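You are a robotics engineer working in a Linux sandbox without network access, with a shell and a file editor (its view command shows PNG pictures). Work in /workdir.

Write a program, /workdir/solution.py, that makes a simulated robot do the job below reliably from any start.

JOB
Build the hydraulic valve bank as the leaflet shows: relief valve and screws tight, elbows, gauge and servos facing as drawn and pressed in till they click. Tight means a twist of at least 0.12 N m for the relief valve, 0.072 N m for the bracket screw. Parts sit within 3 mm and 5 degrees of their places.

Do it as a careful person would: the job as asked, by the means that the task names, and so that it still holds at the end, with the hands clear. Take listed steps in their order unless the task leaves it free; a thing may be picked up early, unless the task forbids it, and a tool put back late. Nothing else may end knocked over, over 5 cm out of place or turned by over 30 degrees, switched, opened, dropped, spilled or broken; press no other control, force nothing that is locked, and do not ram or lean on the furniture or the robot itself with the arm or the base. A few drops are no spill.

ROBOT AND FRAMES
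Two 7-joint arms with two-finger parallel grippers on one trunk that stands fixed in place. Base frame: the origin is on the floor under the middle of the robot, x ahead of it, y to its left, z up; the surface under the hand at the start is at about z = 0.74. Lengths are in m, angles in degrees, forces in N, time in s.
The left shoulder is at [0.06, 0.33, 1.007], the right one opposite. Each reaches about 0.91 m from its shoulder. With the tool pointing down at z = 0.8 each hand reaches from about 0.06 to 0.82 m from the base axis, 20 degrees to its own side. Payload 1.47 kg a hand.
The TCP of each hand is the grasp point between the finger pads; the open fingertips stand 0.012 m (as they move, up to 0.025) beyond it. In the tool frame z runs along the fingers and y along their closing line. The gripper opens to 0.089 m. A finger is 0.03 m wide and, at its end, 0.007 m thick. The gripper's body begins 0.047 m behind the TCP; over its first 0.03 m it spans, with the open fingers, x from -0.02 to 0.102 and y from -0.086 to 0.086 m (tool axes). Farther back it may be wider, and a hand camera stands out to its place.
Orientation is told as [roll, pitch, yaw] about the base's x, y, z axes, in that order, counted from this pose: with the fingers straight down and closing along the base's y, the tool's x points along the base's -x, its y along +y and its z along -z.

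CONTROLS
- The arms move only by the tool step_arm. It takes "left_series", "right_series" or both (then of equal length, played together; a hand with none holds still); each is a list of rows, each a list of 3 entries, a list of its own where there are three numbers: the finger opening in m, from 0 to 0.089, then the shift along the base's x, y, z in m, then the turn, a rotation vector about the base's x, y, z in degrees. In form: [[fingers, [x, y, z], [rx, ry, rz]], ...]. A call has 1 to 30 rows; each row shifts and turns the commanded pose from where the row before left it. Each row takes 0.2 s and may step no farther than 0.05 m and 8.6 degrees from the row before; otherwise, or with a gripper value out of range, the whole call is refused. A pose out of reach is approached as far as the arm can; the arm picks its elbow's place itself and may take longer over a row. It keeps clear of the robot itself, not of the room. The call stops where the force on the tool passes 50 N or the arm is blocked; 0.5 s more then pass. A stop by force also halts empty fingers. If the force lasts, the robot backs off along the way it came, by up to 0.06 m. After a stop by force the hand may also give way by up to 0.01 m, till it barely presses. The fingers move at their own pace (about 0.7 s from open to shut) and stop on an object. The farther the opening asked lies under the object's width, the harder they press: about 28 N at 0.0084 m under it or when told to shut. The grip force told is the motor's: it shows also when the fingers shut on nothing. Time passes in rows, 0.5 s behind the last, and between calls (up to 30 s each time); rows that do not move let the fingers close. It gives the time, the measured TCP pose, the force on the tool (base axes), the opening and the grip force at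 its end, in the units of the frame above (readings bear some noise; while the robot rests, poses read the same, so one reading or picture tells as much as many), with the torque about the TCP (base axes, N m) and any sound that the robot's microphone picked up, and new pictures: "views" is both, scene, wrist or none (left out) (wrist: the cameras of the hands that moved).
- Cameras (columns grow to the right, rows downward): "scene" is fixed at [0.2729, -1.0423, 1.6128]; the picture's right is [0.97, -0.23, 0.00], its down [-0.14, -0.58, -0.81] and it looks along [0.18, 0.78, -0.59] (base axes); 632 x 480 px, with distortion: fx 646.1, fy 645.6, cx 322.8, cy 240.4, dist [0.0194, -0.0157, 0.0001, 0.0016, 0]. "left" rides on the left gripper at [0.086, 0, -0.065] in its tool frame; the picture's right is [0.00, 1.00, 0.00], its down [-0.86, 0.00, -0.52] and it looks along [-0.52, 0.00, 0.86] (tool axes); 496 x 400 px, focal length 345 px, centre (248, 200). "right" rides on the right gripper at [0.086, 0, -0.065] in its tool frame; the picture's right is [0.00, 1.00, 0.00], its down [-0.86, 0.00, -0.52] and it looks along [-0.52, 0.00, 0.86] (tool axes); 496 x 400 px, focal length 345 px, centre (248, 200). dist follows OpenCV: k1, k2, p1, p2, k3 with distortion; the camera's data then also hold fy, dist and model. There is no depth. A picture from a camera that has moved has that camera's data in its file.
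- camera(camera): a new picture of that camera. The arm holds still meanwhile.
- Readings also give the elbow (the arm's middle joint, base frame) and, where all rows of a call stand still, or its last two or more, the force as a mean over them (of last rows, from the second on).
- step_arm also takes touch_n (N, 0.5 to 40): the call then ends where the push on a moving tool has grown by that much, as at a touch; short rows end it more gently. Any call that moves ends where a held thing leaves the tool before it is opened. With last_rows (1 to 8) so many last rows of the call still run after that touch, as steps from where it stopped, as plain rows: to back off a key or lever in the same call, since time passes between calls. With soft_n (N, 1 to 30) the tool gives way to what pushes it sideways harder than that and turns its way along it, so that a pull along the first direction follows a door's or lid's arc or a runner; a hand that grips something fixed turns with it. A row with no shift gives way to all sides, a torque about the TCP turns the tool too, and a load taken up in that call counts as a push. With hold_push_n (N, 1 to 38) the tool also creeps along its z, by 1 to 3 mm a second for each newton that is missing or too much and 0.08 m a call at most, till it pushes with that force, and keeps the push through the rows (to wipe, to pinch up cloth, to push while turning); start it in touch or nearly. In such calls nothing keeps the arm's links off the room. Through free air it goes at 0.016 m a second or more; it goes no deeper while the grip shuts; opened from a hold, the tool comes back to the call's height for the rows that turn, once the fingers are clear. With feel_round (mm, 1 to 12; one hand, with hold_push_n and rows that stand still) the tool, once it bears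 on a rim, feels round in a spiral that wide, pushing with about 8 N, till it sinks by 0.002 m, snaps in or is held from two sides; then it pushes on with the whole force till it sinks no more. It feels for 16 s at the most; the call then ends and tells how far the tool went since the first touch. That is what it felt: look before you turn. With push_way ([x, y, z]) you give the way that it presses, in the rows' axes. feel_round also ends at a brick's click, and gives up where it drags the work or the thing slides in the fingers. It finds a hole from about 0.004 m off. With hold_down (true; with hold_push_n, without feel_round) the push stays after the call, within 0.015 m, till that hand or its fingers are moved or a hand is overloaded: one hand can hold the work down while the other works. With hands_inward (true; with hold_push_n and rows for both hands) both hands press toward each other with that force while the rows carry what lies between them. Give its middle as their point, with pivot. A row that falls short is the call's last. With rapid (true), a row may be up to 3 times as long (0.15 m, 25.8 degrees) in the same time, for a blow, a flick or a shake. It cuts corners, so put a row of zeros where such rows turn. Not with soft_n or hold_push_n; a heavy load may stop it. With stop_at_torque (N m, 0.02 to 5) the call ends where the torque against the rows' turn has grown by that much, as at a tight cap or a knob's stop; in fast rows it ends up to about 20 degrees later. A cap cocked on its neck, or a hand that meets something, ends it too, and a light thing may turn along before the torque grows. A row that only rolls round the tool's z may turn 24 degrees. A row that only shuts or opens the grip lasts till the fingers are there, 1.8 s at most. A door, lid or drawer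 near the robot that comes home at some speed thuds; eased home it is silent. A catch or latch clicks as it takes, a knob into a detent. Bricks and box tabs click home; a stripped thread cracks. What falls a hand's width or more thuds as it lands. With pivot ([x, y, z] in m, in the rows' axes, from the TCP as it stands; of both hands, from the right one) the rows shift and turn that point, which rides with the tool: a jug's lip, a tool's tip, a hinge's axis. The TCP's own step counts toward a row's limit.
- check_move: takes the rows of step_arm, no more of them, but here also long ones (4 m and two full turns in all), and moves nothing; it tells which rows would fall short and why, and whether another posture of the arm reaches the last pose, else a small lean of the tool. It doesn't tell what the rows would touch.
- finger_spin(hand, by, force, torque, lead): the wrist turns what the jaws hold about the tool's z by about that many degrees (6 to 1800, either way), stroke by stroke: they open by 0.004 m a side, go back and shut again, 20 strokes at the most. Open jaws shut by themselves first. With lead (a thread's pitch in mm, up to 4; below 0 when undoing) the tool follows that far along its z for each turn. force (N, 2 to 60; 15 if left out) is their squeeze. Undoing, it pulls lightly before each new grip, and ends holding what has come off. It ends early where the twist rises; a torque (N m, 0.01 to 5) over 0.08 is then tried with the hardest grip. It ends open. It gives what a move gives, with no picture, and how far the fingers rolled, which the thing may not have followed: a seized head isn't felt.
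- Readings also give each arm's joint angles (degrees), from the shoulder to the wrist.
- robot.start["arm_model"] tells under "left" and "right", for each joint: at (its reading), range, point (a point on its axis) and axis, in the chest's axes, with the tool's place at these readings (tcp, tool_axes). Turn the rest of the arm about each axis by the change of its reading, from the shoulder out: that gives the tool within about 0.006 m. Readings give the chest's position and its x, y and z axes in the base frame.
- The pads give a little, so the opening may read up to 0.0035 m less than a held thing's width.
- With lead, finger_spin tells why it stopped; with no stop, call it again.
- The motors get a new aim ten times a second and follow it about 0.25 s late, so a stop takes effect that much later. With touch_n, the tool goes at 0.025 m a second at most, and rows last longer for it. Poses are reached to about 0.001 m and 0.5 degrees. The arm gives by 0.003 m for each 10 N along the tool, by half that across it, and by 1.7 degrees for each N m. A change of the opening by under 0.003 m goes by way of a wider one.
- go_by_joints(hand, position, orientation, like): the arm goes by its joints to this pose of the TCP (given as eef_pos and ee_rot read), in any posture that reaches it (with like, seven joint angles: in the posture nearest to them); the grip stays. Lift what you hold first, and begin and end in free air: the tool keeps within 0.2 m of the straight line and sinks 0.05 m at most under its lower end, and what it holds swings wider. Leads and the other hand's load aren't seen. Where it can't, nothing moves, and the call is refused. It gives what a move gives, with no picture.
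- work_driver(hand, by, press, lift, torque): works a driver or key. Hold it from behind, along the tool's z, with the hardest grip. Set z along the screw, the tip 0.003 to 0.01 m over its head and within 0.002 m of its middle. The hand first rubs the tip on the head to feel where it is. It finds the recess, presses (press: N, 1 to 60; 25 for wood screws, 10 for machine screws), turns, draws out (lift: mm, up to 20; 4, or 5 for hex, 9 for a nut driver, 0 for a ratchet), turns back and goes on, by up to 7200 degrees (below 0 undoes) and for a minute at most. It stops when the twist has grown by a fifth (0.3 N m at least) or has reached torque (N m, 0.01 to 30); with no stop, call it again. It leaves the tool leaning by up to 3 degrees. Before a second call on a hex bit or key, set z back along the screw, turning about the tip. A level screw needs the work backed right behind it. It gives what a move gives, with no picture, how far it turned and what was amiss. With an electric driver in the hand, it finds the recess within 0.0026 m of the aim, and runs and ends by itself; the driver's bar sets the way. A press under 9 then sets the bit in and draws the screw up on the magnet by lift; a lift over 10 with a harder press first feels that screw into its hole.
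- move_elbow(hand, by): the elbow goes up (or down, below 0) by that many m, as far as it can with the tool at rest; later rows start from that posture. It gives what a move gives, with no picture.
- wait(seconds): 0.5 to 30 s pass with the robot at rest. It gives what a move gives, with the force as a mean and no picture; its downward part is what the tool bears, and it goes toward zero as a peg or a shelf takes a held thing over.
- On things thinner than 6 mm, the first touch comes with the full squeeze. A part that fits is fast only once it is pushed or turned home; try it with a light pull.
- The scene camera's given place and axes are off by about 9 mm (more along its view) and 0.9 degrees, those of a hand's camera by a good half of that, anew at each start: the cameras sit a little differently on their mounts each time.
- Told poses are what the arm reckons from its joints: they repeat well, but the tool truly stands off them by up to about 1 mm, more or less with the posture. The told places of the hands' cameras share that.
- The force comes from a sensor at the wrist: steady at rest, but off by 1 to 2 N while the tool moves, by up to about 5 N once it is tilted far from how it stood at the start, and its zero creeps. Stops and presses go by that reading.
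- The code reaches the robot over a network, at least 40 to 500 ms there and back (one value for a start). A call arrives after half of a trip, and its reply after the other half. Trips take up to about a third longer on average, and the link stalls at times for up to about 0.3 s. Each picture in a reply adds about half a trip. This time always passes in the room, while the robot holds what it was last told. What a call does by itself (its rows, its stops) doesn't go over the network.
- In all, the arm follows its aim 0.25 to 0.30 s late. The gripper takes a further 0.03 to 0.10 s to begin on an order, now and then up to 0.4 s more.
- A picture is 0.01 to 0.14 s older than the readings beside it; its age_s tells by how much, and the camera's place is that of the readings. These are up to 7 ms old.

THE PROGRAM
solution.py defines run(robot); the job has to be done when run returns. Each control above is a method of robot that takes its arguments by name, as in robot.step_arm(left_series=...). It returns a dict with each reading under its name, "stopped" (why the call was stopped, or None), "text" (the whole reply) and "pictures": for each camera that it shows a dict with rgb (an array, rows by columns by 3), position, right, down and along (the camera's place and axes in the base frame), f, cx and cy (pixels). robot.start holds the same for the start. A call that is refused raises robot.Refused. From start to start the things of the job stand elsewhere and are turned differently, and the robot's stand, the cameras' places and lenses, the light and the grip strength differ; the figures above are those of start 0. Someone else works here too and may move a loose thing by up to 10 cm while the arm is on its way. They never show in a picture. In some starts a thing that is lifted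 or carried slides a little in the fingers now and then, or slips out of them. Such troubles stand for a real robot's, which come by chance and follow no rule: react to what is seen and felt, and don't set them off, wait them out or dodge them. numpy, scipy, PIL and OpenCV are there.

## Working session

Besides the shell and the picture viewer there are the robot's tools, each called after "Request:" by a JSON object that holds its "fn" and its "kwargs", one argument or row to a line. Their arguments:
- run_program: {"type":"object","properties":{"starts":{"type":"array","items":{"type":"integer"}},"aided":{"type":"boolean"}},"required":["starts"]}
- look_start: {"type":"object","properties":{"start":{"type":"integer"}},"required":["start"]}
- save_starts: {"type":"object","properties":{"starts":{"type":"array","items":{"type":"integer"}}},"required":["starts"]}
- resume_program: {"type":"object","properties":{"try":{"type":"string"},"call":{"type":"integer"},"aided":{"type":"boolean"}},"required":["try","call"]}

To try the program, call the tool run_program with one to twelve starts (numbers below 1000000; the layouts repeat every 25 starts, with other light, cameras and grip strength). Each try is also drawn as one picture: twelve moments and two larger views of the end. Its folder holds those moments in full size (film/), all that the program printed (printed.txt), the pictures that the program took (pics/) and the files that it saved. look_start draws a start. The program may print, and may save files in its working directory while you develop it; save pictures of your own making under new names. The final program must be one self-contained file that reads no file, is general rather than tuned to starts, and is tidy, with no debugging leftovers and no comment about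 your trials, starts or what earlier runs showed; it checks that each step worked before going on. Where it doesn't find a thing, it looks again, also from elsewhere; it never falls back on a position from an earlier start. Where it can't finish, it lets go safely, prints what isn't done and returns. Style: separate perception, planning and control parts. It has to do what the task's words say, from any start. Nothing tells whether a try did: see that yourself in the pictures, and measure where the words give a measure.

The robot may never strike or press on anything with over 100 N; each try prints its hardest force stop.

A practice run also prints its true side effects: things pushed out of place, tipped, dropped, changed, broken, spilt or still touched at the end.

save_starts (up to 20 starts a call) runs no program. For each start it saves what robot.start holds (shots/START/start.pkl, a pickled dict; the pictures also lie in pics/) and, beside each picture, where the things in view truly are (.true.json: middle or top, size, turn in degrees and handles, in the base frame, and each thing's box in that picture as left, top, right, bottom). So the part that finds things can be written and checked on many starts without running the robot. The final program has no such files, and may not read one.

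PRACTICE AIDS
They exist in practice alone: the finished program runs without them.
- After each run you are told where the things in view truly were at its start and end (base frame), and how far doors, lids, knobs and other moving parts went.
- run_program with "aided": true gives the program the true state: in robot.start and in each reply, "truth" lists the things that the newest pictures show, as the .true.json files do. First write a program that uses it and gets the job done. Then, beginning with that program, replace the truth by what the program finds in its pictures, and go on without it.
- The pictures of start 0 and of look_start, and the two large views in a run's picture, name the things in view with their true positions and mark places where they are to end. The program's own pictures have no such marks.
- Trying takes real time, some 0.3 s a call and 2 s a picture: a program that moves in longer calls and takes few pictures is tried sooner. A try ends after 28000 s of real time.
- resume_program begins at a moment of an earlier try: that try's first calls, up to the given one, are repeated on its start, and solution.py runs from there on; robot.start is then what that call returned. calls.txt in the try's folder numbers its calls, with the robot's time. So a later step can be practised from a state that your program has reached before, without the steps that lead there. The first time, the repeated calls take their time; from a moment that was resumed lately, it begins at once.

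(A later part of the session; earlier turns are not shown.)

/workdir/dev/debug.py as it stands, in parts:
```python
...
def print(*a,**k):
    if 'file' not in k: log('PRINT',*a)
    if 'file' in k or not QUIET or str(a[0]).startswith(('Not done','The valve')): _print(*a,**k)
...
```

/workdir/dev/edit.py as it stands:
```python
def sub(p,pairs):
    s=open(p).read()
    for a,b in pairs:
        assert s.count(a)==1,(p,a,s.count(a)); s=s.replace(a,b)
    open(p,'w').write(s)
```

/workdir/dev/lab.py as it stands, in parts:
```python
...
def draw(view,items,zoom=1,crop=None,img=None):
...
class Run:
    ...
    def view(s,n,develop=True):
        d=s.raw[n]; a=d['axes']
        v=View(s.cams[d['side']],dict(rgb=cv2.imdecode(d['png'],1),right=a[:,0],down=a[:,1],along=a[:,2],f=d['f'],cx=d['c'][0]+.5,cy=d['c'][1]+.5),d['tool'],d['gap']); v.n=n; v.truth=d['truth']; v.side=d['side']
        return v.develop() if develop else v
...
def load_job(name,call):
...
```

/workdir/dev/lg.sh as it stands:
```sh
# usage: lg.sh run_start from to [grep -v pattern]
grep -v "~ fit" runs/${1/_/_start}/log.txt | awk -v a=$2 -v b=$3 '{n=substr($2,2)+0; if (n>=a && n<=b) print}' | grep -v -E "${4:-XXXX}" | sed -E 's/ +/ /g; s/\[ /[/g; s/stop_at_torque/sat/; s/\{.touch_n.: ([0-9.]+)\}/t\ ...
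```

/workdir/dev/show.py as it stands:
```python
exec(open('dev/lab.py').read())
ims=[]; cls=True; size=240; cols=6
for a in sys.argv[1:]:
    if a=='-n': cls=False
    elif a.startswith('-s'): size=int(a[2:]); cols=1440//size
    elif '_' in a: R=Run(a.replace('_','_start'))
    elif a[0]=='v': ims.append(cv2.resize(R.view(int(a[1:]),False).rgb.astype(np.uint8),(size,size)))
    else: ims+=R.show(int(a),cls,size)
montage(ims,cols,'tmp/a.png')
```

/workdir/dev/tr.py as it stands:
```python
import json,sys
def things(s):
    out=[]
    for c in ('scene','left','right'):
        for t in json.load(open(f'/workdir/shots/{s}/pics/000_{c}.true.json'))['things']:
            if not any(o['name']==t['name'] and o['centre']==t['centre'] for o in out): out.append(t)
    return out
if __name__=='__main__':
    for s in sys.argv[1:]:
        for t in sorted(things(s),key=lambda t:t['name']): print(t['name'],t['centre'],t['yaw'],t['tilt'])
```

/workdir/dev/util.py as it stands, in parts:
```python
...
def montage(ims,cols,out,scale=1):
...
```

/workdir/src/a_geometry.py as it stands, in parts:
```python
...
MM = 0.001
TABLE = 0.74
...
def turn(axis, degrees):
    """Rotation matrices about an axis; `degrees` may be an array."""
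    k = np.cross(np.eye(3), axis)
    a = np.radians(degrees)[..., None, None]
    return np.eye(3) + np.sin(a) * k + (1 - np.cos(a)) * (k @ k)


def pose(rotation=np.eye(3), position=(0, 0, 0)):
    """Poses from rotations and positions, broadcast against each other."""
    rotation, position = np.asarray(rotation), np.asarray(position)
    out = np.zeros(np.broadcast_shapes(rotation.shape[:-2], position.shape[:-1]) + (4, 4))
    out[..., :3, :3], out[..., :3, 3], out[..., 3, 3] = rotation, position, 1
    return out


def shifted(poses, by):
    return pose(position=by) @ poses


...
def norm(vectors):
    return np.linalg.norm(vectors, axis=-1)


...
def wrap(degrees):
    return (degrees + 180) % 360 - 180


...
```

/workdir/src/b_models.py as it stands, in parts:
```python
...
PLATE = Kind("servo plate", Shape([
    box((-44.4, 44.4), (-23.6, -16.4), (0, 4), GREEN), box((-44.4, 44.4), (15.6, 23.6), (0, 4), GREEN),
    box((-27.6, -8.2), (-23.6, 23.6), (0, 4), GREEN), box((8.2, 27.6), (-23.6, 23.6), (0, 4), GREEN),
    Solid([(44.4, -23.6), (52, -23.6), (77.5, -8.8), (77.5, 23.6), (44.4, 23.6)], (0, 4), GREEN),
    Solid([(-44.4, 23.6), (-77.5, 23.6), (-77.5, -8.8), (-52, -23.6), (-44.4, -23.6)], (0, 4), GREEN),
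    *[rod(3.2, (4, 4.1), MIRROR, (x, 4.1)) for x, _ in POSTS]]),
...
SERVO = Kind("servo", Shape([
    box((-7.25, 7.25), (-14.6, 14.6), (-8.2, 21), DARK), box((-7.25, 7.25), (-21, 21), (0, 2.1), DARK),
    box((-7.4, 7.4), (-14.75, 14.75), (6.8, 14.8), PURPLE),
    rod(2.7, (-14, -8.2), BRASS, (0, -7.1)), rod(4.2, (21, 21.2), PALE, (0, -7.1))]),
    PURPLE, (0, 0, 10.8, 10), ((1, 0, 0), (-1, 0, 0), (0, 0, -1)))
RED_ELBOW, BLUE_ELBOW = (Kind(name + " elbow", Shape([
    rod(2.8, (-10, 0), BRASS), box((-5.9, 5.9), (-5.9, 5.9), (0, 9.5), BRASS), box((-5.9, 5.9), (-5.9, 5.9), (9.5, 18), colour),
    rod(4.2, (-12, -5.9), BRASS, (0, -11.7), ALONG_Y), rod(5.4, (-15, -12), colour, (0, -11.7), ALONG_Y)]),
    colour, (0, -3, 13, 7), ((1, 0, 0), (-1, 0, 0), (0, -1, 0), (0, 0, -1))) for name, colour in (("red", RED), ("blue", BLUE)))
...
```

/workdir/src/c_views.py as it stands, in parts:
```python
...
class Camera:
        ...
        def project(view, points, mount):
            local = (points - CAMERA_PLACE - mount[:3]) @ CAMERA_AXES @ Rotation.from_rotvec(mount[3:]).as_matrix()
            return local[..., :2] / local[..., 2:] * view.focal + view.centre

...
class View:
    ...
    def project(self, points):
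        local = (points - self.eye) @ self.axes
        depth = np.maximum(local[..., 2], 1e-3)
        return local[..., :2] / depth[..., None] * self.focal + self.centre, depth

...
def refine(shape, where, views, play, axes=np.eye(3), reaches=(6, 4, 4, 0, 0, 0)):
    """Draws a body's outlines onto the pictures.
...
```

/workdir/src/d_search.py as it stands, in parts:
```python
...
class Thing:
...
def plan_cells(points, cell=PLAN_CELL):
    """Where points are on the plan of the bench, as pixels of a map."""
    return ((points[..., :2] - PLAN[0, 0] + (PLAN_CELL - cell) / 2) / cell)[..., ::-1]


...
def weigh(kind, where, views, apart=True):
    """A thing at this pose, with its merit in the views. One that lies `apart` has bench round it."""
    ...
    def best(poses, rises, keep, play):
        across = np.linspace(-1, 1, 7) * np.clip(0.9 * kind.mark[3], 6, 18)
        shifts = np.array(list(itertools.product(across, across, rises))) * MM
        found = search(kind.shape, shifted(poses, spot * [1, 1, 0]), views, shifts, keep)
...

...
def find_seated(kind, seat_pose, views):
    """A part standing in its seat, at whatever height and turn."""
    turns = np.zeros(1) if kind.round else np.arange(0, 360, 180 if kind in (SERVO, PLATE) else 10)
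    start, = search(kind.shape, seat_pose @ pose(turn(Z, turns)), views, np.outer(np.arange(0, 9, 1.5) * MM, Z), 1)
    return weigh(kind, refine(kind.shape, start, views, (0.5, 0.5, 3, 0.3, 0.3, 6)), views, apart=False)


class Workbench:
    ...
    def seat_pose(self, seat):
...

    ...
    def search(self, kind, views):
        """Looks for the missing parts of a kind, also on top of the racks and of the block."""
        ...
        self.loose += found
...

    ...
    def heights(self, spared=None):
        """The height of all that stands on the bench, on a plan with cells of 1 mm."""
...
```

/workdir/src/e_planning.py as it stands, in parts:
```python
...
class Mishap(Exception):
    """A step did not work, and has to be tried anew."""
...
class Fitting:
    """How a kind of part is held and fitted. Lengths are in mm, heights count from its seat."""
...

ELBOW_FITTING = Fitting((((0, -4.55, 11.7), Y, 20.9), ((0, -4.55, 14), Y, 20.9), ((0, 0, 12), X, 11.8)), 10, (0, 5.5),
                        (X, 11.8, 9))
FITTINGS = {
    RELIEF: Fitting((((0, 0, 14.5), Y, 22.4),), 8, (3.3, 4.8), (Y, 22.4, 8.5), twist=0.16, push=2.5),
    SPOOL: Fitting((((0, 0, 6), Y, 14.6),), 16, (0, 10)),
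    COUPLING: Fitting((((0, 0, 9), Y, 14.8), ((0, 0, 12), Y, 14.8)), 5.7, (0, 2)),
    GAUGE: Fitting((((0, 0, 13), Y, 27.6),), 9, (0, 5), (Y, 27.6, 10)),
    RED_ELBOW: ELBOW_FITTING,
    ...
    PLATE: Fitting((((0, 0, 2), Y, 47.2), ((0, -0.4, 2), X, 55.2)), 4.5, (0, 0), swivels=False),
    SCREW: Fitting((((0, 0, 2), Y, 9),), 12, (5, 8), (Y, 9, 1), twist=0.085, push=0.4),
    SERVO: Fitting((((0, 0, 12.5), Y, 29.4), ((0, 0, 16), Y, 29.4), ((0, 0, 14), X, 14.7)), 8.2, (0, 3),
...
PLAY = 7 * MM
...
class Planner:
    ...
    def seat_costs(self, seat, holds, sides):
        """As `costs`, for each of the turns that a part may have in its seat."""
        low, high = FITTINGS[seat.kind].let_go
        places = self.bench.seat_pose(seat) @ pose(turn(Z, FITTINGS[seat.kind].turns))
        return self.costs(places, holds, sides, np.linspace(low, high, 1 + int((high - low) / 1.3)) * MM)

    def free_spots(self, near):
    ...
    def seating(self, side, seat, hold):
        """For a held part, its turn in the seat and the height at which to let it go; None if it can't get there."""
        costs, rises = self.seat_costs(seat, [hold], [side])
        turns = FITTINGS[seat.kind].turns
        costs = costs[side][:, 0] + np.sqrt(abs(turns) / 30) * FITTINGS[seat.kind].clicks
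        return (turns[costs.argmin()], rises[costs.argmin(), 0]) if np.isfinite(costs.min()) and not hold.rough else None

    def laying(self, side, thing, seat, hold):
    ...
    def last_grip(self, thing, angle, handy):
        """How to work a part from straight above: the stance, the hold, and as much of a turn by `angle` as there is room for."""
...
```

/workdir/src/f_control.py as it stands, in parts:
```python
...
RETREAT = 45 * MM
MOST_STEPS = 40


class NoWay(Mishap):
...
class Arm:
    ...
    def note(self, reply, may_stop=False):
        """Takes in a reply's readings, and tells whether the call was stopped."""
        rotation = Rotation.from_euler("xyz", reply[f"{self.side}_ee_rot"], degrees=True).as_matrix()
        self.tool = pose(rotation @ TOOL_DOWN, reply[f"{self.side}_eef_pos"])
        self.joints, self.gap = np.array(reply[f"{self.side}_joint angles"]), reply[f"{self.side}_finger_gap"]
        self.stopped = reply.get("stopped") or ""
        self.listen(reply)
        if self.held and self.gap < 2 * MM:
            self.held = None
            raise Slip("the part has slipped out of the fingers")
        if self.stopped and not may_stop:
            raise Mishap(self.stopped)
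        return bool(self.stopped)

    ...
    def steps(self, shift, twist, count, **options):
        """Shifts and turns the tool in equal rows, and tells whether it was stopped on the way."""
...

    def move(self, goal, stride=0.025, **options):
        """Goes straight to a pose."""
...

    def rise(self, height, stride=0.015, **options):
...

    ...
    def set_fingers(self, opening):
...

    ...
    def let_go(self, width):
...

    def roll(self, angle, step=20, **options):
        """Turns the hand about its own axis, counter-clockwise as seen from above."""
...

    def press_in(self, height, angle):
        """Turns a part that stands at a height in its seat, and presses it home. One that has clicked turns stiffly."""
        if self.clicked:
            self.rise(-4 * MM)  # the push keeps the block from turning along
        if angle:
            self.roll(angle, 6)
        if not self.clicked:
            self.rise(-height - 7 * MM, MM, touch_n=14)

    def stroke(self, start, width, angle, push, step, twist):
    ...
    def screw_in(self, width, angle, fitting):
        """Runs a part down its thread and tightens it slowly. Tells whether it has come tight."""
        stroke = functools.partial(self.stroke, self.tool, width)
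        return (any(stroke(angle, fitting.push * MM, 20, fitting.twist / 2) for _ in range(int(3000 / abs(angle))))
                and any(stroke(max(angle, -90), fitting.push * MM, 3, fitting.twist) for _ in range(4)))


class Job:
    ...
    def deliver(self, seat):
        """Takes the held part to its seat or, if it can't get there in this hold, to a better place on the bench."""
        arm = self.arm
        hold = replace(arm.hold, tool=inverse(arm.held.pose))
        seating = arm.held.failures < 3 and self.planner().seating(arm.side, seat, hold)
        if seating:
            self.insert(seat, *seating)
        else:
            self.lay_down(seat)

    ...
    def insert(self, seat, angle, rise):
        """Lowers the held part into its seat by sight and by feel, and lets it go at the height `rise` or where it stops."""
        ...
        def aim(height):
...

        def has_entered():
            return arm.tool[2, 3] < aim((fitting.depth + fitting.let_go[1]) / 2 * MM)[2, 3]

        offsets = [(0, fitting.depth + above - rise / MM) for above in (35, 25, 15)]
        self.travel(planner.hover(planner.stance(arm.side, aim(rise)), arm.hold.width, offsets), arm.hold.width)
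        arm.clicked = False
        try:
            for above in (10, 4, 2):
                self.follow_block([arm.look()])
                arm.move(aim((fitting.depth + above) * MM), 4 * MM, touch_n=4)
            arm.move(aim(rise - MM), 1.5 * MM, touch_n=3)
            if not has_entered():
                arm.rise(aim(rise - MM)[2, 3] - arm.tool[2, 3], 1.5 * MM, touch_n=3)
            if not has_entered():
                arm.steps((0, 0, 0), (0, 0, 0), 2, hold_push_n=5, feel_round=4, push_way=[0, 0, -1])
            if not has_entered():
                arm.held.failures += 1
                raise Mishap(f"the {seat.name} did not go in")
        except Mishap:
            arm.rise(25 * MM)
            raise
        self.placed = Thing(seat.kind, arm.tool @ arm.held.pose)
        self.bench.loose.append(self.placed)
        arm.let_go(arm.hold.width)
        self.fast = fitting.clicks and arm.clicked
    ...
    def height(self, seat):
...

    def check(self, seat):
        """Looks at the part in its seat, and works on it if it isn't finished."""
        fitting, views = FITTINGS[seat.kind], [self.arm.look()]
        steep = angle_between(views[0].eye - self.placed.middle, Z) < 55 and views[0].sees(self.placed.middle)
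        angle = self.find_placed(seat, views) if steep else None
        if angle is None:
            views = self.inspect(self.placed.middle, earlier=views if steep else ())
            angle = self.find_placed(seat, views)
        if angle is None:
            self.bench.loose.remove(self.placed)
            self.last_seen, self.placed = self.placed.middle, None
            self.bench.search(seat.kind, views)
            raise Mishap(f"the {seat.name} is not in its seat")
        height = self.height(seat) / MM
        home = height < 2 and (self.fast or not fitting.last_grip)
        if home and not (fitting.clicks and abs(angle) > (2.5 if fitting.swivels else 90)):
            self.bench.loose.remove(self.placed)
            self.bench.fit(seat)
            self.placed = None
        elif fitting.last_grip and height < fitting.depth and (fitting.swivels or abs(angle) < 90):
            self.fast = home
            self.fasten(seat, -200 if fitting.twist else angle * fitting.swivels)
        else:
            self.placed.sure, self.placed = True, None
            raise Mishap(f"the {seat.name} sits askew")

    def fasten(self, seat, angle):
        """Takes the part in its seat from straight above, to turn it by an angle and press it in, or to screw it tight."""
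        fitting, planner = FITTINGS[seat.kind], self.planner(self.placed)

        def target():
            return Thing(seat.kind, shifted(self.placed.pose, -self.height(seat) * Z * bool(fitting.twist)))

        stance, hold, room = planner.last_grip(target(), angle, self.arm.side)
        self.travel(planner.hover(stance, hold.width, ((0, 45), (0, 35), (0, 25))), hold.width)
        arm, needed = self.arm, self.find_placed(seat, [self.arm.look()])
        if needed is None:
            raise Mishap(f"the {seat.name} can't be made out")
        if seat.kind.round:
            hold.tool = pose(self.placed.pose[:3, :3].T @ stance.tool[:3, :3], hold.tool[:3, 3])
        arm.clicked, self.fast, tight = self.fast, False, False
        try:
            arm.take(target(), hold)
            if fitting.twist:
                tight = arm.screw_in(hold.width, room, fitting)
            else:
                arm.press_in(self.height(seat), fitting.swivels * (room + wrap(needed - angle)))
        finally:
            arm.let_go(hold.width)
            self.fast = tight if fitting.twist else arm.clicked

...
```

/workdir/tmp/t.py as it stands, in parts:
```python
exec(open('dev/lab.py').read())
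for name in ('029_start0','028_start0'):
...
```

```bash
cd /workdir && W=140 bash dev/lg.sh 034_2 332 480 "moved|travel|follow|off |HELD" | sed -E "s/\('valve blo', /(B /; s/\('blue elbo', /(E /" | cut -d' ' -f3- | head -100
```

```text
#332 . step t6 [493.7 -109.3 809.6] f [0.3 0.4 0.2] tz0.0 gap19.2 g0.0 j7 -37.5 
#333 . step t4 [494. -109.2 793.9] f [0.1 0.4 0.1] tz0.0 gap19.2 g0.1 j7 -37.8 
#335 TRUTH [(B -115.0, 0.767, 0), (E -25.0, 0.766, 0)]
#335 lift 3
#336 . step [493.9 -109.1 797.1] f [0.2 0.5 -0.5] tz0.01 gap12.0 g28.1 j7 -37.8 
#337 TRUTH [(B -115.0, 0.767, 0), (E -25.0, 0.769, 0)]
#337 A
#338 . step [494.2 -108.9 795.3] f [0.1 0.3 0.5] tz0.01 gap12.0 g28.1 j7 -37.8 
#339 . step [493.5 -109.6 794.5] f [0.1 0.4 0. ] tz0.0 gap18.8 g0.1 j7 -37.8 
#340 . step [494.1 -109. 794.5] f [0.2 0.5 0. ] tz0.0 gap18.8 g0.0 j7 -37.8 
#341 . step [494.1 -109. 794.5] f [0.1 0.4 0.1] tz0.01 gap12.0 g28.5 j7 -37.8 
#341 lift 3
#342 . step [494. -108.9 797.5] f [0. 0.4 -0.1] tz0.0 gap12.0 g28.1 j7 -37.8 
#343 TRUTH [(B -115.0, 0.767, 0), (E -25.0, 0.77, 0)]
#343 A
#344 . step [494.3 -109.2 795.4] f [-0.9 1.9 0.1] tz0.0 gap12.0 g27.6 j7 -38.0 
#345 . step [494.2 -109.2 794.4] f [0.2 0.4 0.1] tz0.01 gap18.8 g0.1 j7 -37.3 
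#346 . step [494.4 -109.3 794.4] f [0.3 0.5 0. ] tz0.0 gap18.8 g0.1 j7 -38.1 
#347 . step [494.3 -109.2 794.4] f [0.2 0.6 0. ] tz0.0 gap12.0 g28.1 j7 -38.1 
#347 lift 3
#348 . step [494.1 -108.9 797.4] f [0.2 0.4 -0.2] tz0.0 gap12.0 g27.7 j7 -38.1 
#349 TRUTH [(B -115.0, 0.767, 0), (E -24.0, 0.77, 0)]
#349 A
#350 . step [494.3 -109. 795.3] f [0. 0.4 0. ] tz0.01 gap12.0 g27.8 j7 -38.1 
#351 . step [495. -109.8 795.4] f [0.2 0.4 0.2] tz0.01 gap18.8 g0.0 j7 -38.1 
#352 . step [493.8 -109.6 794.3] f [0.1 0.5 0. ] tz0.01 gap18.8 g0.0 j7 -38.1 
#353 . step [493.6 -109.7 794.2] f [0.1 0.3 0. ] tz0.01 gap12.0 g28.1 j7 -38.1 
#353 lift 3
#354 . step [493.3 -109.7 796. ] f [0.1 0.3 -0.1] tz0.01 gap12.0 g27.8 j7 -38.1 
#355 TRUTH [(B -115.0, 0.767, 0), (E -25.0, 0.769, 1)]
#355 press 4
#356 . step t4 [493.9 -109.6 792.6] f [0.6 0.3 -0.2] tz-0.01 gap12.0 g27.7 j7 -38.2 heard: snap|stopped in row 7: TOUCH
#356 lift 3
#357 . step [493.4 -109.6 796.6] f [-0.6 0.1 -0.2] tz0.01 gap12.0 g28.4 j7 -38.0 heard: pop
#358 TRUTH [(B -115.0, 0.767, 0), (E -25.0, 0.77, 0)]
#358 press 4
#359 . step t4 [493.5 -109.7 792.8] f [0.2 0.3 0.1] tz0.0 gap12.0 g27.3 j7 -38.1 heard: snap|stopped in row 7: TOUCH
#359 lift 3
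#360 . step [493.2 -109.5 793.4] f [0.1 0.3 -5.1] tz0.0 gap12.0 g27.6 j7 -38.0 
#361 TRUTH [(B -115.0, 0.768, 0), (E -25.0, 0.767, 0)]
#361 press 14
#362 . step t14 [494.6 -109. 792.9] f [1.3 0.1 -0.2] tz0.0 gap12.0 g27.1 j7 -38.0 stopped in row 12: TOUCH
#362 lift 3
#363 . step [493.7 -109. 795.2] f [0.9 0.2 -0.1] tz0.01 gap12.0 g28.2 j7 -37.9 heard: pop
#364 TRUTH [(B -115.0, 0.767, 0), (E -25.0, 0.769, 0)]
#364 press 14
#365 . step t14 [493.8 -108.8 792.7] f [0.4 0.4 -0.2] tz0.0 gap12.0 g27.8 j7 -37.9 heard: snap|stopped in row 11: TOUCH
#365 lift 5
#366 . step [492.8 -109.5 794.9] f [0.1 0.3 -5.7] tz0.0 gap12.0 g28.4 j7 -37.7 
#367 TRUTH [(B -115.0, 0.768, 1), (E -25.0, 0.768, 1)]
#367 press 14
#368 . step t14 [494.1 -109. 792.7] f [0. 0.2 0.1] tz0.02 gap12.0 g28.1 j7 -38.0 stopped in row 14: TOUCH
#368 lift 8
#369 . step [492.7 -110. 797.7] f [-0.7 0. -6. ] tz0.02 gap12.0 g27.9 j7 -37.7 
#370 TRUTH [(B -115.0, 0.77, 2), (E -25.0, 0.772, 2)]
#370 press 4
#371 . step t4 [494.1 -109.1 792.7] f [-0.8 -0.5 -0.3] tz0.0 gap12.0 g27.7 j7 -38.0 stopped in row 12: TOUCH
#372 . step [494.1 -109. 792.7] f [0.3 0.5 0. ] tz0.01 gap18.8 g0.1 j7 -37.3 
#373 . step [494. -109.1 792.7] f [0.2 0.2 0.1] tz0.0 gap12.0 g4.7 j7 -37.4 
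#373 lift 3
#374 . step [493.6 -109.4 793.7] f [0.7 0.8 -4.4] tz0.0 gap12.0 g5.3 j7 -37.3 
#375 TRUTH [(B -115.0, 0.767, 0), (E -25.0, 0.766, 0)]
#375 press 4
#376 . step t4 [493.7 -109.5 794.2] f [-0.7 0.2 -0.6] tz0.01 gap12.0 g4.9 j7 -37.3 stopped in row 5: TOUCH
#377 . step [493.7 -109.5 794.2] f [-0.3 0.2 -0.2] tz0.0 gap12.0 g26.6 j7 -37.3 
#377 lift 12
#378 . step [492.8 -109.5 804.2] f [0.2 0.5 -6.8] tz0.02 gap12.0 g26.9 j7 -37.2 
#379 TRUTH [(B -115.0, 0.774, 5), (E -25.0, 0.779, 5)]
#380 . step t8 [493.4 -109.5 796.6] f [-0.3 0. 0. ] tz0.01 gap12.0 g26.9 j7 -37.4 heard: pop|stopped in row 17: TOUCH
#381 TRUTH [(B -115.0, 0.767, 0), (E -25.0, 0.768, 3)]
#382 . step [493.4 -109.5 796.7] f [0.2 0.2 0.2] tz0.01 gap18.8 g0.0 j7 -37.4 
#383 . step [493.2 -109. 840.2] f [0.3 0.2 0.2] tz0.0 gap18.8 g0.1 j7 -37.5 
#383 END real 69.91901850700378 cpu 3.541102052
```

```bash
cd /workdir && W=175 bash dev/lg.sh 030_2 440 520 "moved|travel|HELD|step t[46]" | cut -d' ' -f3- | head -60
```

```text
#444 = search (gauge m0.86 [405.5 -383.3 748.5] yaw115.4 up[1 0 100] e[-1.4 0.6 -0.5] tyaw116.0 tilt0) 
#444 pick gauge m0.86 [405.5 -383.3 748.5] yaw115.4 up[1 0 100] e[-1.4 0.6 -0.5] tyaw116.0 tilt0 gauge
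#444 = grasp (right [405.7 -383.5 778.8] tilt1 q[-9 1 0 153 1 26 -35], hold w28 slant0 [-0. -0. 30.3]) [3s]
#447 ~ follow 148 (v447) gauge m0.98 [407.8 -383.2 748.3] yaw115.4 up[1 1 100] e[0.9 0.8 -0.6] tyaw116.0 tilt0
#448 . step t6 [407.7 -383.9 795. ] f [0.3 0.4 0.2] tz0.01 gap34.8 g0.0 j7 -34.7 
#449 . step t4 [407.8 -383.9 778.4] f [0.3 0.2 0.4] tz0.0 gap34.8 g0.1 j7 -34.6 
#450 . step t4 [408.4 -383.2 778.2] f [0.2 0.3 0. ] tz0.0 gap34.8 g0.1 j7 -34.8 
#453 ~ follow 149 (v453) gauge m0.97 [407.1 -383.4 794.8] yaw115.0 up[3 4 100] e[0.3 0.6 0.9] tyaw116.0 tilt1
#453 = seating (60, 0) 
#453 insert gauge 60 0
#455 ~ follow 150 (v455) gauge m0.91 [573.4 -134.2 803.8] yaw-139.4 up[-3 0 100] e[-1.7 0.7 -0.1] tyaw-139.0 tilt2
#455 ~ follow 151 (v455) valve block m0.90 [552.9 -127.8 760. ] yaw160.7 up[1 0 100] e[-1.5 -0.7] tyaw161.0
#456 . step t4 [571.9 -135.4 808. ] f [0.5 0.2 -0.2] tz0.0 gap28.0 g28.0 j7 -108.9 
#457 ~ follow 152 (v457) gauge m0.92 [571.9 -135.9 778.1] yaw-139.5 up[-3 0 100] e[-2.2 0.1 -0.8] tyaw-139.0 tilt2
#457 ~ follow 153 (v457) valve block m0.93 [552.8 -128.5 759.4] yaw160.8 up[0 0 100] e[-1.6 -1.4] tyaw161.0
#458 . step t4 [572.8 -135.6 803.1] f [0.5 0.3 0. ] tz0.0 gap28.0 g27.8 j7 -108.9 
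#459 ~ follow 154 (v459) gauge m0.92 [573. -136.2 773.2] yaw-139.0 up[-3 1 100] e[-2.1 0.7 -0.8] tyaw-138.0 tilt2
#459 ~ follow 155 (v459) valve block m0.88 [552.9 -128.2 759.6] yaw160.8 up[0 0 100] e[-1.5 -1.1] tyaw161.0
#460 . step t4 [572.5 -134.5 800.1] f [0.4 0.2 -0.1] tz0.01 gap28.0 g27.7 j7 -109.1 
#461 . step t3 [572.2 -134. 799.1] f [0.2 0.5 0.1] tz0.01 gap28.0 g27.5 j7 -109.1 stopped in row 3: TOUCH
#462 . step t3 [572.1 -133.9 799. ] f [0.1 0.5 0.1] tz0.0 gap28.0 g27.9 j7 -109.0 stopped in row 4: TOUCH
#463 . step {'hold_push_n': 5, 'feel_round': 4, 'push_way': [0, 0, -1]} [571.6 -133.3 790.4] f [2. 1.8 0.1] tz0.01 gap28.0 g27.7 j7 -108.6 the right tool went since the
#465 check gauge
#466 ~ follow 156 (v466) valve block m0.88 [552.6 -127.9 760. ] yaw160.7 up[0 0 100] e[-1.8 -0.8] tyaw161.0
#466 ~ seated 157 (v466) gauge m0.98 [572.5 -134.8 759.5] yaw164.5 up[0 0 100] e[-1.5 -0.8 -1.4] tyaw-138.0 tilt0
#466 off [-0. -0.1 -0.4]
#466 = find_placed -60.82 
#466 fasten gauge -60.82
#466 = last_grip (right [572.5 -134.8 793.8] tilt0 q[21 28 0 110 0 42 -96], hold w28 slant0 [-0. 0. 34.3], -60.82) 
#468 ~ follow 158 (v468) valve block m0.89 [553.1 -128.1 760. ] yaw160.7 up[0 0 100] e[-1.3 -1. ] tyaw161.0
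#468 ~ seated 159 (v468) gauge m0.98 [573.1 -135. 759.5] yaw159.6 up[0 0 100] e[-0.9 -1. -1.4] tyaw-138.0 tilt0
#468 off [-0.1 -0.1 -0.5]
#468 = find_placed -60.9 
#469 . step t6 [572.7 -134.7 809.9] f [0.5 0.2 0.2] tz0.01 gap34.4 g0.0 j7 -95.4 
#470 . step t4 [572.8 -134.5 794. ] f [0.6 0.1 0.3] tz0.01 gap34.4 g0.0 j7 -95.3 
#475 check gauge
#476 ~ follow 160 (v476) valve block m0.85 [552.3 -127.2 759.8] yaw160.3 up[0 0 100] e[-1.3 -1. ] tyaw161.0
#476 ~ seated 161 (v476) gauge m0.68 [572.2 -134. 763. ] yaw154.2 up[0 0 100] e[-0.8 -1. 2. ] tyaw-165.0 tilt0
#476 off [-0. -0.3 3.2]
#476 = find_placed -34.04 
#476 fasten gauge -34.04
#476 = last_grip (right [572.2 -134. 797.3] tilt0 q[21 28 0 109 0 43 -68], hold w28 slant0 [0. -0. 34.3], -34.04) 
#478 ~ follow 162 (v478) valve block m0.88 [552.3 -126.9 760.2] yaw160.4 up[1 -1 100] e[-1.3 -0.7] tyaw161.0
#478 ~ seated 163 (v478) gauge m0.93 [571.3 -134.3 760.4] yaw161.8 up[0 0 100] e[-1.7 -1.3 -0.5] tyaw-165.0 tilt0
#478 off [0.6 0.5 0.4]
#478 = find_placed -34.03 
#479 . step t6 [571.1 -134.6 810.6] f [0.5 0.4 0.4] tz0.0 gap34.4 g0.1 j7 -68.1 
#480 . step t4 [570.7 -135.2 795.1] f [0.5 0.3 0.2] tz0.0 gap34.4 g0.2 j7 -68.0 
#481 . step t4 [571.3 -134.4 794.8] f [0.5 -0.8 0.9] tz0.03 gap34.4 g0.1 j7 -67.9 
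#484 . step t14 [571.7 -134.2 794.8] f [1.2 -0.7 0.4] tz0.02 gap27.2 g28.1 j7 -36.4 stopped in row 8: TOUCH
#486 check gauge
#487 ~ follow 164 (v487) valve block m0.87 [551.7 -127. 760.1] yaw155.8 up[0 -1 100] e[-1. -1.] tyaw156.0
#487 ~ seated 165 (v487) gauge m0.73 [571.4 -136.3 765.8] yaw154.5 up[0 0 100] e[-0.6 -1.3 4.9] tyaw175.0 tilt0
#487 off [-0.8 0.3 5.8]
#487 = find_placed -19.11 
#487 fasten gauge -19.11
#487 = last_grip (right [571.4 -136.3 800.1] tilt0 q[21 27 0 110 0 43 11], hold w28 slant0 [-0. 0. 34.3], -19.11) 
#489 ~ follow 166 (v489) valve block m0.87 [551.8 -127.5 758.7] yaw155.9 up[0 0 100] e[-0.8 -1.5] tyaw156.0
#489 ~ seated 167 (v489) gauge m0.95 [570.1 -136.5 768.2] yaw156.8 up[0 0 100] e[-1.9 -1.5 7.2] tyaw175.0 tilt0
#489 off [0.6 0.7 9.5]
```

```bash
cd /workdir && python dev/show.py 030_2 159 165 167 -s360 && sed -n 1,330p src/c_views.py | grep -n "def \|^class " 
```

```text
35:def sample(image, pixels):
42:def lookup(image, pixels, *more):
49:def log_colour(rgb, scale=1.0):
54:class Camera:
57:    def __init__(self):
61:    def learn_bench(self, views):
73:    def finger_edges(gap):
81:    def calibrate(self, views):
83:        def project(view, points, mount):
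87:        def edges(view, mount):
92:        def measure(view, reach):
102:        def misses(mount):
119:class View:
122:    def __init__(self, camera, picture, tool, gap):
129:    def develop(self):
139:    def colour_odds(self):
141:        def spread(image):
167:    def copy(self):
172:    def chance(self, colour):
175:    def project(self, points):
180:    def rays(self, pixels):
183:    def on_plane(self, pixels, height):
187:    def sees(self, points):
191:    def cast(self, shape, where, pixels):
196:    def frame(self, shape, where):
201:    def behind(self, shape, where):
212:    def drawing(self, shape, where, border):
221:    def surroundings(self, shape, where):
228:    def paint_out(self, shape, where):
236:    def match(self, shape, where, shifts=np.zeros((1, 3)), grain=20):
252:    def edge_offsets(self, shape, where, reach):
271:        def line(steps):
296:def refine(shape, where, views, play, axes=np.eye(3), reaches=(6, 4, 4, 0, 0, 0)):
326:def search(shape, poses, views, shifts, keep):
```

View /workdir/tmp/a.png

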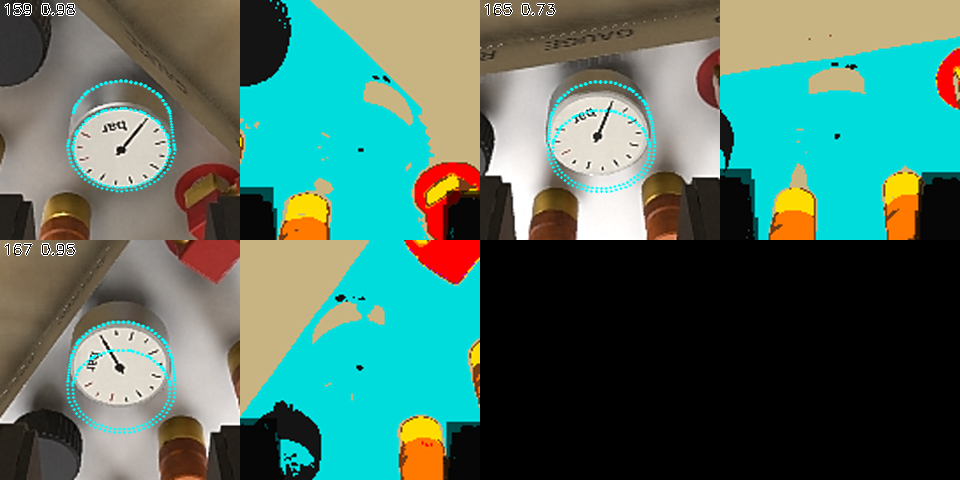

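```bash
cd /workdir && cat > tmp/e.py <<'EOF'
import sys; sys.path.insert(0,'dev')
from edit import sub
sub('src/d_search.py',[('''    turns = np.zeros(1) if kind.round else np.arange(0, 360, 180 if kind in (SERVO, PLATE) else 10)
    start, = search(kind.shape, seat_pose @ pose(turn(Z, turns)), views, np.outer(np.arange(0, 9, 1.5) * MM, Z), 1)
    return weigh(kind, refine(kind.shape, start, views, (0.5, 0.5, 3, 0.3, 0.3, 6)), views, apart=False)
''','''    def best(heights):
        start, = search(kind.shape, seat_pose @ pose(turn(Z, turns)), views, np.outer(heights, Z * MM), 1)
        return weigh(kind, refine(kind.shape, start, views, (0.5, 0.5, 3, 0.3, 0.3, 6)), views, apart=False)

    turns = np.zeros(1) if kind.round else np.arange(0, 360, 180 if kind in (SERVO, PLATE) else 10)
    home, raised = best([0]), best(np.arange(1.5, 9, 1.5))
    return raised if raised.merit > home.merit + 0.04 else home
''')])
sub('src/e_planning.py',[('''        low, high = FITTINGS[seat.kind].let_go
        places = self.bench.seat_pose(seat) @ pose(turn(Z, FITTINGS[seat.kind].turns))
        return self.costs(places, holds, sides, np.linspace(low, high, 1 + int((high - low) / 1.3)) * MM)
''','''        fitting = FITTINGS[seat.kind]
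        (low, high), askew = fitting.let_go, fitting.clicks * fitting.turns[:, None]
        places = self.bench.seat_pose(seat) @ pose(turn(Z, fitting.turns))
        costs, rises = self.costs(places, holds, sides, np.linspace(low, high, 1 + int((high - low) / 1.3)) * MM)
        costs = {side: costs[side] + np.where(askew, 5 + abs(askew) / 90, 0) for side in sides}
        return costs, np.where(askew, high * MM, rises)  # a part that faces the wrong way must not click yet
'''),
('''        turns = FITTINGS[seat.kind].turns
        costs = costs[side][:, 0] + np.sqrt(abs(turns) / 30) * FITTINGS[seat.kind].clicks
        return (turns[costs.argmin()], rises[costs.argmin(), 0]) if np.isfinite(costs.min()) and not hold.rough else None
''','''        best = costs[side].argmin()
        return (FITTINGS[seat.kind].turns[best], rises[best, 0]) if np.isfinite(costs[side].min()) and not hold.rough else None
'''),
("GAUGE: Fitting((((0, 0, 13), Y, 27.6),), 9, (0, 5), (Y, 27.6, 10)),","GAUGE: Fitting((((0, 0, 13), Y, 27.6),), 9, (4.5, 4.5), (Y, 27.6, 10)),"),
("10, (0, 5.5),","10, (0, 5),"),
("(5, 8), (Y, 9, 1), twist=0.085, push=0.4)","(5, 8), (Y, 9, 3), twist=0.085, push=0.4)"),
])
sub('src/f_control.py',[
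('''MOST_STEPS = 40
''','''MOST_STEPS = 40
PROBES = [0 * X, *turn(Z, np.arange(0, 720, 120) + [0, 0, 0, 60, 60, 60]) @ X * 1.4 * MM, *turn(Z, np.arange(0, 1080, 108)) @ X * 2.6 * MM]
'''),
('''        self.stopped = reply.get("stopped") or ""
''','''        self.push, self.stopped = reply[f"{self.side}_force"][2], reply.get("stopped") or ""
'''),
('''    def press_in(self, height, angle):
        """Turns a part that stands at a height in its seat, and presses it home. One that has clicked turns stiffly."""
        if self.clicked:
            self.rise(-4 * MM)  # the push keeps the block from turning along
        if angle:
            self.roll(angle, 6)
        if not self.clicked:
            self.rise(-height - 7 * MM, MM, touch_n=14)
''','''    def touch_down(self, force):
        self.rise(-18 * MM, MM, touch_n=force)

    def pull(self, height):
        """Lifts the gripped part a little, and tells whether its seat holds it fast."""
        before = self.push
        self.rise(height)
        return self.push < min(before, 0) - 1.8

    def swivel(self, angle):
        """Draws a part a little way out of its seat, and turns it there."""
        for _ in range(10):
            if not (self.pull(3.5 * MM) or self.clicked):
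                return self.roll(angle, 6)
            self.touch_down(6)
        raise Mishap("the part can't be turned in its seat")

    def press_in(self):
        """Presses a part home. If no click is heard, a light pull tells whether it is fast."""
        self.touch_down(14)
        if not self.clicked:
            self.clicked = self.pull(1.5 * MM)
            self.touch_down(20)
'''),
('''        stroke = functools.partial(self.stroke, self.tool, width)
''','''        if fitting.last_grip[2] < 5:  # the fingertips work just over what the part is screwed onto
            self.set_fingers(width + PLAY)
            self.touch_down(3)
            self.rise(1.1 * MM)
        stroke = functools.partial(self.stroke, self.tool, width)
'''),
('''        def has_entered():
            return arm.tool[2, 3] < aim((fitting.depth + fitting.let_go[1]) / 2 * MM)[2, 3]
''','''        def height():
            return (arm.tool - aim(0))[2, 3]

        def enters(shift):
            arm.move(shifted(aim(max(height(), fitting.depth * MM) + 2 * MM * shift.any()), shift), touch_n=4)
            for _ in range(2):
                arm.rise(rise - MM - height(), 1.5 * MM, touch_n=3)
                if height() < (fitting.depth + fitting.let_go[1]) / 2 * MM:
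                    return True
            return False
'''),
('''            arm.move(aim(rise - MM), 1.5 * MM, touch_n=3)
            if not has_entered():
                arm.rise(aim(rise - MM)[2, 3] - arm.tool[2, 3], 1.5 * MM, touch_n=3)
            if not has_entered():
                arm.steps((0, 0, 0), (0, 0, 0), 2, hold_push_n=5, feel_round=4, push_way=[0, 0, -1])
            if not has_entered():
''','''            if not any(enters(shift) for shift in PROBES if height() < (fitting.depth + 4) * MM):
'''),
("seating = arm.held.failures < 3 and","seating = arm.held.failures < 2 and"),
('''        home = height < 2 and (self.fast or not fitting.last_grip)
        if home and not (fitting.clicks and abs(angle) > (2.5 if fitting.swivels else 90)):
''','''        home = (self.fast and height < 3.5) or (height < 2 and not fitting.last_grip)
        if home and not (fitting.clicks and abs(angle) > (3.5 if fitting.swivels else 90)):
'''),
("return Thing(seat.kind, shifted(self.placed.pose, -self.height(seat) * Z * bool(fitting.twist)))",
 "return Thing(seat.kind, shifted(self.placed.pose, -self.height(seat) * Z * fitting.swivels))"),
('''            else:
                arm.press_in(self.height(seat), fitting.swivels * (room + wrap(needed - angle)))
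''','''            else:
                if fitting.swivels and abs(needed) > 1.5:
                    arm.swivel(room + wrap(needed - angle))
                if room == angle:
                    arm.press_in()
'''),
])
EOF
python tmp/e.py; W=200 bash dev/lg.sh 030_17 236 300 "moved|travel|HELD" | cut -d' ' -f3- | head -50
```

```text
#236 . step t4 [556.4 27.4 818.6] f [0.6 0.4 0.6] tz0.02 gap14.8 g19.5 j7 140.0 
#237 ~ follow 88 (v237) coupling m0.21 [556.5 27.7 787.3] yaw122.1 up[-1 0 100] e[0.4 0.8 -0.5] tyaw133.0 tilt2
#237 ~ follow 89 (v237) valve block m0.91 [526.7 71.2 760.3] yaw-102.8 up[0 1 100] e[-0.5 0.9] tyaw-103.0
#238 . step t4 [555.8 28.2 812.5] f [0.7 0.8 0.1] tz0.01 gap14.8 g19.5 j7 139.7 
#239 ~ follow 90 (v239) coupling m0.16 [556.2 28.3 780.9] yaw122.1 up[-2 0 100] e[0.1 1.4 -0.8] tyaw133.0 tilt3
#239 ~ follow 91 (v239) valve block m0.91 [527.1 71.4 760.1] yaw-102.8 up[0 1 100] e[-0.1 1. ] tyaw-103.0
#240 . step t4 [556.1 27.2 810.4] f [0.7 0.4 0.3] tz0.01 gap14.8 g20.0 j7 139.7 
#241 . step t3 [556.3 26.9 807.1] f [0.4 0.7 -0.1] tz0.02 gap14.8 g20.2 j7 140.0 stopped in row 4: TOUCH
#242 . step t3 [556.3 27.2 806.9] f [0.6 1. 0.3] tz0.01 gap14.8 g19.5 j7 139.9 stopped in row 3: TOUCH
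#243 . step {'hold_push_n': 5, 'feel_round': 4, 'push_way': [0, 0, -1]} [557.3 28.1 801.5] f [-1.5 3.4 5.4] tz0.0 gap14.8 g20.5 j7 138.9 the left tool went since the first touch: [0.0005, 0.000
#245 check coupling 3
#246 ~ follow 92 (v246) valve block m0.92 [527.7 72.3 760.3] yaw-103.5 up[0 0 100] e[-0.6 0.6] tyaw-104.0
#246 ~ seated 93 (v246) coupling m0.85 [556.8 28.5 771.2] yaw-101.1 up[0 0 100] e[-0.2 0.5 -0.5] tyaw124.0 tilt0
#246 off [-0.2 0.6 0.3]
#246 = find_placed -2.396 
#246 fill blue elbow
#246 examine blue elbow m0.65 [593.2 -189.6 745.6] yaw-156.7 up[-100 0 0] e[1.4 0.5 -0.4] tyaw-128.0 tilt90
#253 = search (blue elbow m0.77 [592.3 -189.6 745.5] yaw135.0 up[-98 0 17] e[0.6 0.4 0.2] tyaw-128.0 tilt90) 
#253 pick blue elbow m0.77 [592.3 -189.6 745.5] yaw135.0 up[-98 0 17] e[0.6 0.4 0.2] tyaw-128.0 tilt90 blue elbow
#253 = grasp (left [596.1 -180.2 774.8] tilt20 q[44 59 5 63 -26 46 -118], hold w26 slant66 [13.5 -9.4 26.3] ROUGH) [21s]
#259 ~ follow 95 (v259) blue elbow m0.70 [591.1 -189.1 745.3] yaw137.9 up[-99 -1 17] e[-1. 0.9 0. ] tyaw-128.0 tilt90
#260 . step t6 [593.9 -179.9 790.8] f [0.7 0.6 0.4] tz-0.03 gap33.2 g0.0 j7 -114.5 
#261 . step t4 [594.2 -179. 774.7] f [0.8 0.7 0.5] tz-0.04 gap33.2 g0.0 j7 -113.3 
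#264 PRINT blue elbow: the fingers did not shut squarely on the blue elbow
#264 examine blue elbow m0.77 [591.1 -189.1 745.3] yaw137.9 up[-99 -1 17] e[-1. 0.9 0. ] tyaw-128.0 tilt90
#270 = search (blue elbow m0.68 [583.1 -178.1 745.9] yaw108.8 up[-100 0 0] e[0.7 -0.3 -0.1] tyaw-155.0 tilt90) 
#270 pick blue elbow m0.68 [583.1 -178.1 745.9] yaw108.8 up[-100 0 0] e[0.7 -0.3 -0.1] tyaw-155.0 tilt90 blue elbow
#270 = grasp (left [588.4 -169.8 775.6] tilt20 q[42 53 5 75 -23 36 -134], hold w26 slant75 [13. -9.4 26.9] ROUGH) [11s]
#276 ~ follow 97 (v276) blue elbow m0.49 [583.3 -178.1 745.9] yaw127.0 up[-100 0 1] e[0.9 -0.3 -0.1] tyaw-155.0 tilt90
#277 . step t6 [588.3 -170.3 791.7] f [0.5 1.1 0.7] tz-0.07 gap32.8 g0.0 j7 -134.1 
#278 . step t4 [588.9 -170. 775.1] f [0.7 1. 0.5] tz-0.05 gap32.8 g0.0 j7 -133.6 
#281 PRINT blue elbow: the fingers did not shut squarely on the blue elbow
#281 examine blue elbow m0.68 [583.3 -178.1 745.9] yaw127.0 up[-100 0 1] e[0.9 -0.3 -0.1] tyaw-155.0 tilt90
#288 = search (blue elbow m0.70 [573.8 -176.1 745.6] yaw103.2 up[-99 -2 16] e[0.7 0.2 0.4] tyaw-168.0 tilt90) 
#288 pick blue elbow m0.70 [573.8 -176.1 745.6] yaw103.2 up[-99 -2 16] e[0.7 0.2 0.4] tyaw-168.0 tilt90 blue elbow
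#288 PRINT blue elbow: there is no way to take hold of the blue elbow
#288 pick blue elbow m0.70 [573.8 -176.1 745.6] yaw103.2 up[-99 -2 16] e[0.7 0.2 0.4] tyaw-168.0 tilt90 blue elbow
#288 PRINT blue elbow: there is no way to take hold of the blue elbow
#288 pick blue elbow m0.70 [573.8 -176.1 745.6] yaw103.2 up[-99 -2 16] e[0.7 0.2 0.4] tyaw-168.0 tilt90 blue elbow
#288 PRINT blue elbow: there is no way to take hold of the blue elbow
#288 pick blue elbow m0.70 [573.8 -176.1 745.6] yaw103.2 up[-99 -2 16] e[0.7 0.2 0.4] tyaw-168.0 tilt90 blue elbow
#288 PRINT blue elbow: there is no way to take hold of the blue elbow
#288 pick blue elbow m0.70 [573.8 -176.1 745.6] yaw103.2 up[-99 -2 16] e[0.7 0.2 0.4] tyaw-168.0 tilt90 blue elbow
#288 PRINT blue elbow: there is no way to take hold of the blue elbow
#288 pick blue elbow m0.70 [573.8 -176.1 745.6] yaw103.2 up[-99 -2 16] e[0.7 0.2 0.4] tyaw-168.0 tilt90 blue elbow
#288 PRINT blue elbow: there is no way to take hold of the blue elbow
#288 pick blue elbow m0.70 [573.8 -176.1 745.6] yaw103.2 up[-99 -2 16] e[0.7 0.2 0.4] tyaw-168.0 tilt90 blue elbow
#288 PRINT blue elbow: there is no way to take hold of the blue elbow
#288 pick blue elbow m0.70 [573.8 -176.1 745.6] yaw103.2 up[-99 -2 16] e[0.7 0.2 0.4] tyaw-168.0 tilt90 blue elbow
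#288 PRINT blue elbow: there is no way to take hold of the blue elbow
```

```bash
cd /workdir && grep -n "~ fit" runs/030_start17/log.txt | tail -4 | cut -c1-170; python dev/show.py 030_17 v253 v259 v276 v285 v288 -n -s480 && cat dev/plantest.py
```

```text
45:  85.0 #57    ~ fit 19 (v22, v30, v26) bracket screw m0.31 [ 636.  -623.2  752. ] yaw-5.3 up[  0   0 100] e[ 182.  -563.2   -0. ] tyaw-111.0 tilt0
323: 524.6 #253     ~ fit 94 (v253, v249) blue elbow m0.77 [ 592.3 -189.6  745.5] yaw135.0 up[-98   0  17] e[0.6 0.4 0.2] tyaw-128.0 tilt90
336: 564.1 #270     ~ fit 96 (v270, v268) blue elbow m0.68 [ 583.1 -178.1  745.9] yaw108.8 up[-100    0    0] e[ 0.7 -0.3 -0.1] tyaw-155.0 tilt90
349: 605.1 #288     ~ fit 98 (v288, v284) blue elbow m0.70 [ 573.8 -176.1  745.6] yaw103.2 up[-99  -2  16] e[0.7 0.2 0.4] tyaw-168.0 tilt90Traceback (most recent call last):
  File "/workdir/dev/show.py", line 7, in <module>
    elif a[0]=='v': ims.append(cv2.resize(R.view(int(a[1:]),False).rgb.astype(np.uint8),(size,size)))
                                          ~~~~~~^^^^^^^^^^^^^^^^^^
  File "<string>", line 52, in view
KeyError: 285
```

View /workdir/tmp/a.png

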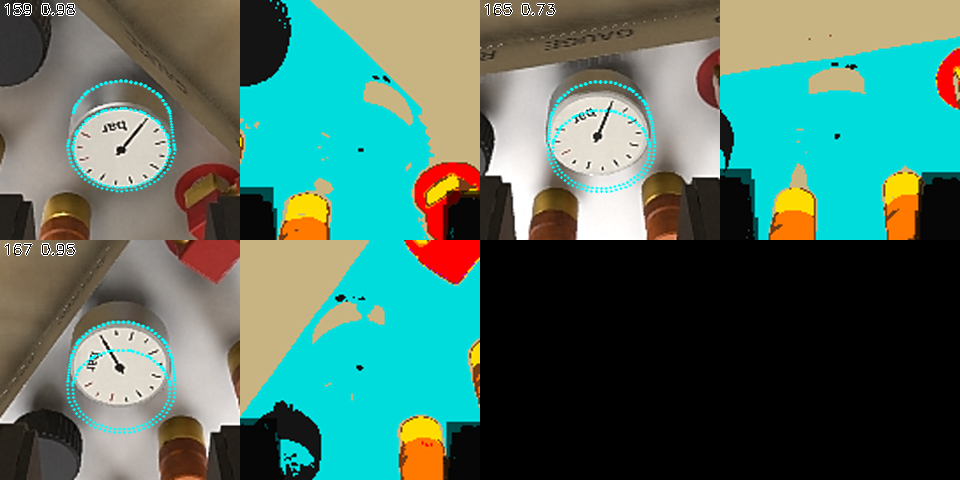

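```bash
cd /workdir && cat > dev/hmap.py <<'EOF'
# python dev/hmap.py 030_17 CALL x y [radius] views...
exec(open('dev/lab.py').read())
job=load_job(sys.argv[1],int(sys.argv[2])); R=Run(sys.argv[1].replace('_','_start'))
h=job.bench.heights(); c=np.int32(plan_cells(np.array([float(sys.argv[3]),float(sys.argv[4]),0])*MM,MM)); r=int(sys.argv[5])
h=np.pad(h,300,mode='edge')[300+c[1]-r:300+c[1]+r,300+c[0]-r:300+c[0]+r][::-1,::-1]
im=cv2.applyColorMap(np.uint8(np.clip(np.sqrt((h-TABLE+1e-6)/.25),0,1)*255),cv2.COLORMAP_TURBO)[...,::-1]
ims=[cv2.resize(np.ascontiguousarray(im),(400,400),interpolation=cv2.INTER_NEAREST)]+[cv2.resize(R.view(int(a),False).rgb.astype(np.uint8),(400,400)) for a in sys.argv[6:]]
montage(ims,min(3,len(ims)),'tmp/a.png')
EOF
python dev/hmap.py 030_17 253 592 -189 120 253 288
```

```text
(no output)
```

View /workdir/tmp/a.png

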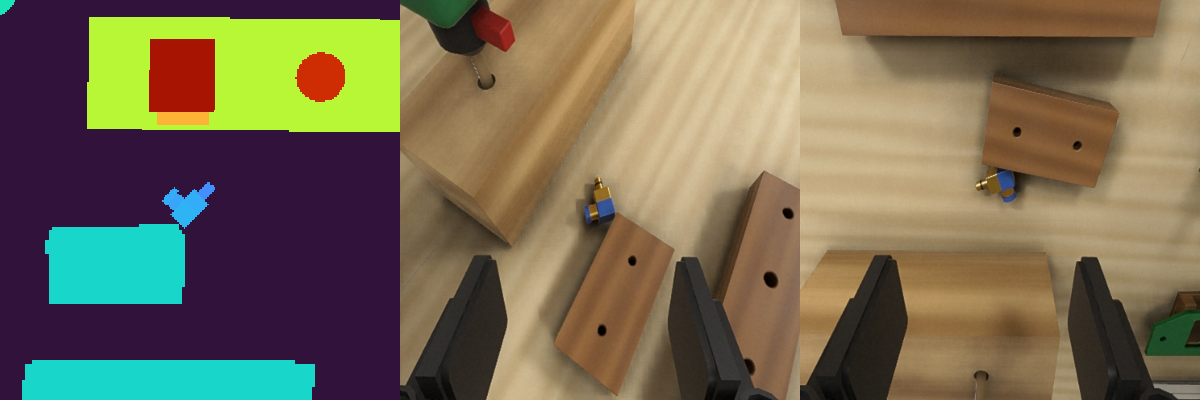

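```bash
cd /workdir && cat > tmp/t.py <<'EOF'
exec(open('dev/lab.py').read())
ims=[]
for name,kind,near in (('030_0',SERVO,PLATE),('030_17',SERVO,PLATE),('030_23',SERVO,PLATE),('030_8',RED_ELBOW,None),('030_0',BLUE_ELBOW,None)):
    job=load_job(name,70); R=Run(name.replace('_','_start')); b=job.bench
    ts=[t for t in b.loose if t.kind is kind]
    if near:
        ps=[t for t in b.loose if t.kind is near]; t=min(ts,key=lambda t:norm(t.middle-ps[0].middle))
    else: t=ts[0]
    vs=[R.view(n,False) for n in R.raw if n<60]
    vs=sorted([v for v in vs if (abs(v.project(t.middle)[0]-v.centre)<[200,150]).all()],key=lambda v:norm(v.eye-t.middle))[:2]
    print(name,t.middle*1000,t.pose[2,:3],t.merit)
    for v in vs: ims.append(cv2.resize(draw(v,[],zoom=2,crop=(t.middle,70)),(280,280)))
montage(ims,5,'tmp/a.png')
EOF
python tmp/t.py
```

```text
Traceback (most recent call last):
  File "/workdir/tmp/t.py", line 10, in <module>
    vs=sorted([v for v in vs if (abs(v.project(t.middle)[0]-v.centre)<[200,150]).all()],key=lambda v:norm(v.eye-t.middle))[:2]
                                     ~~~~~~~~~^^^^^^^^^^
  File "/workdir/src/c_views.py", line 176, in project
    local = (points - self.eye) @ self.axes
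                      ^^^^^^^^
AttributeError: 'View' object has no attribute 'eye'
```

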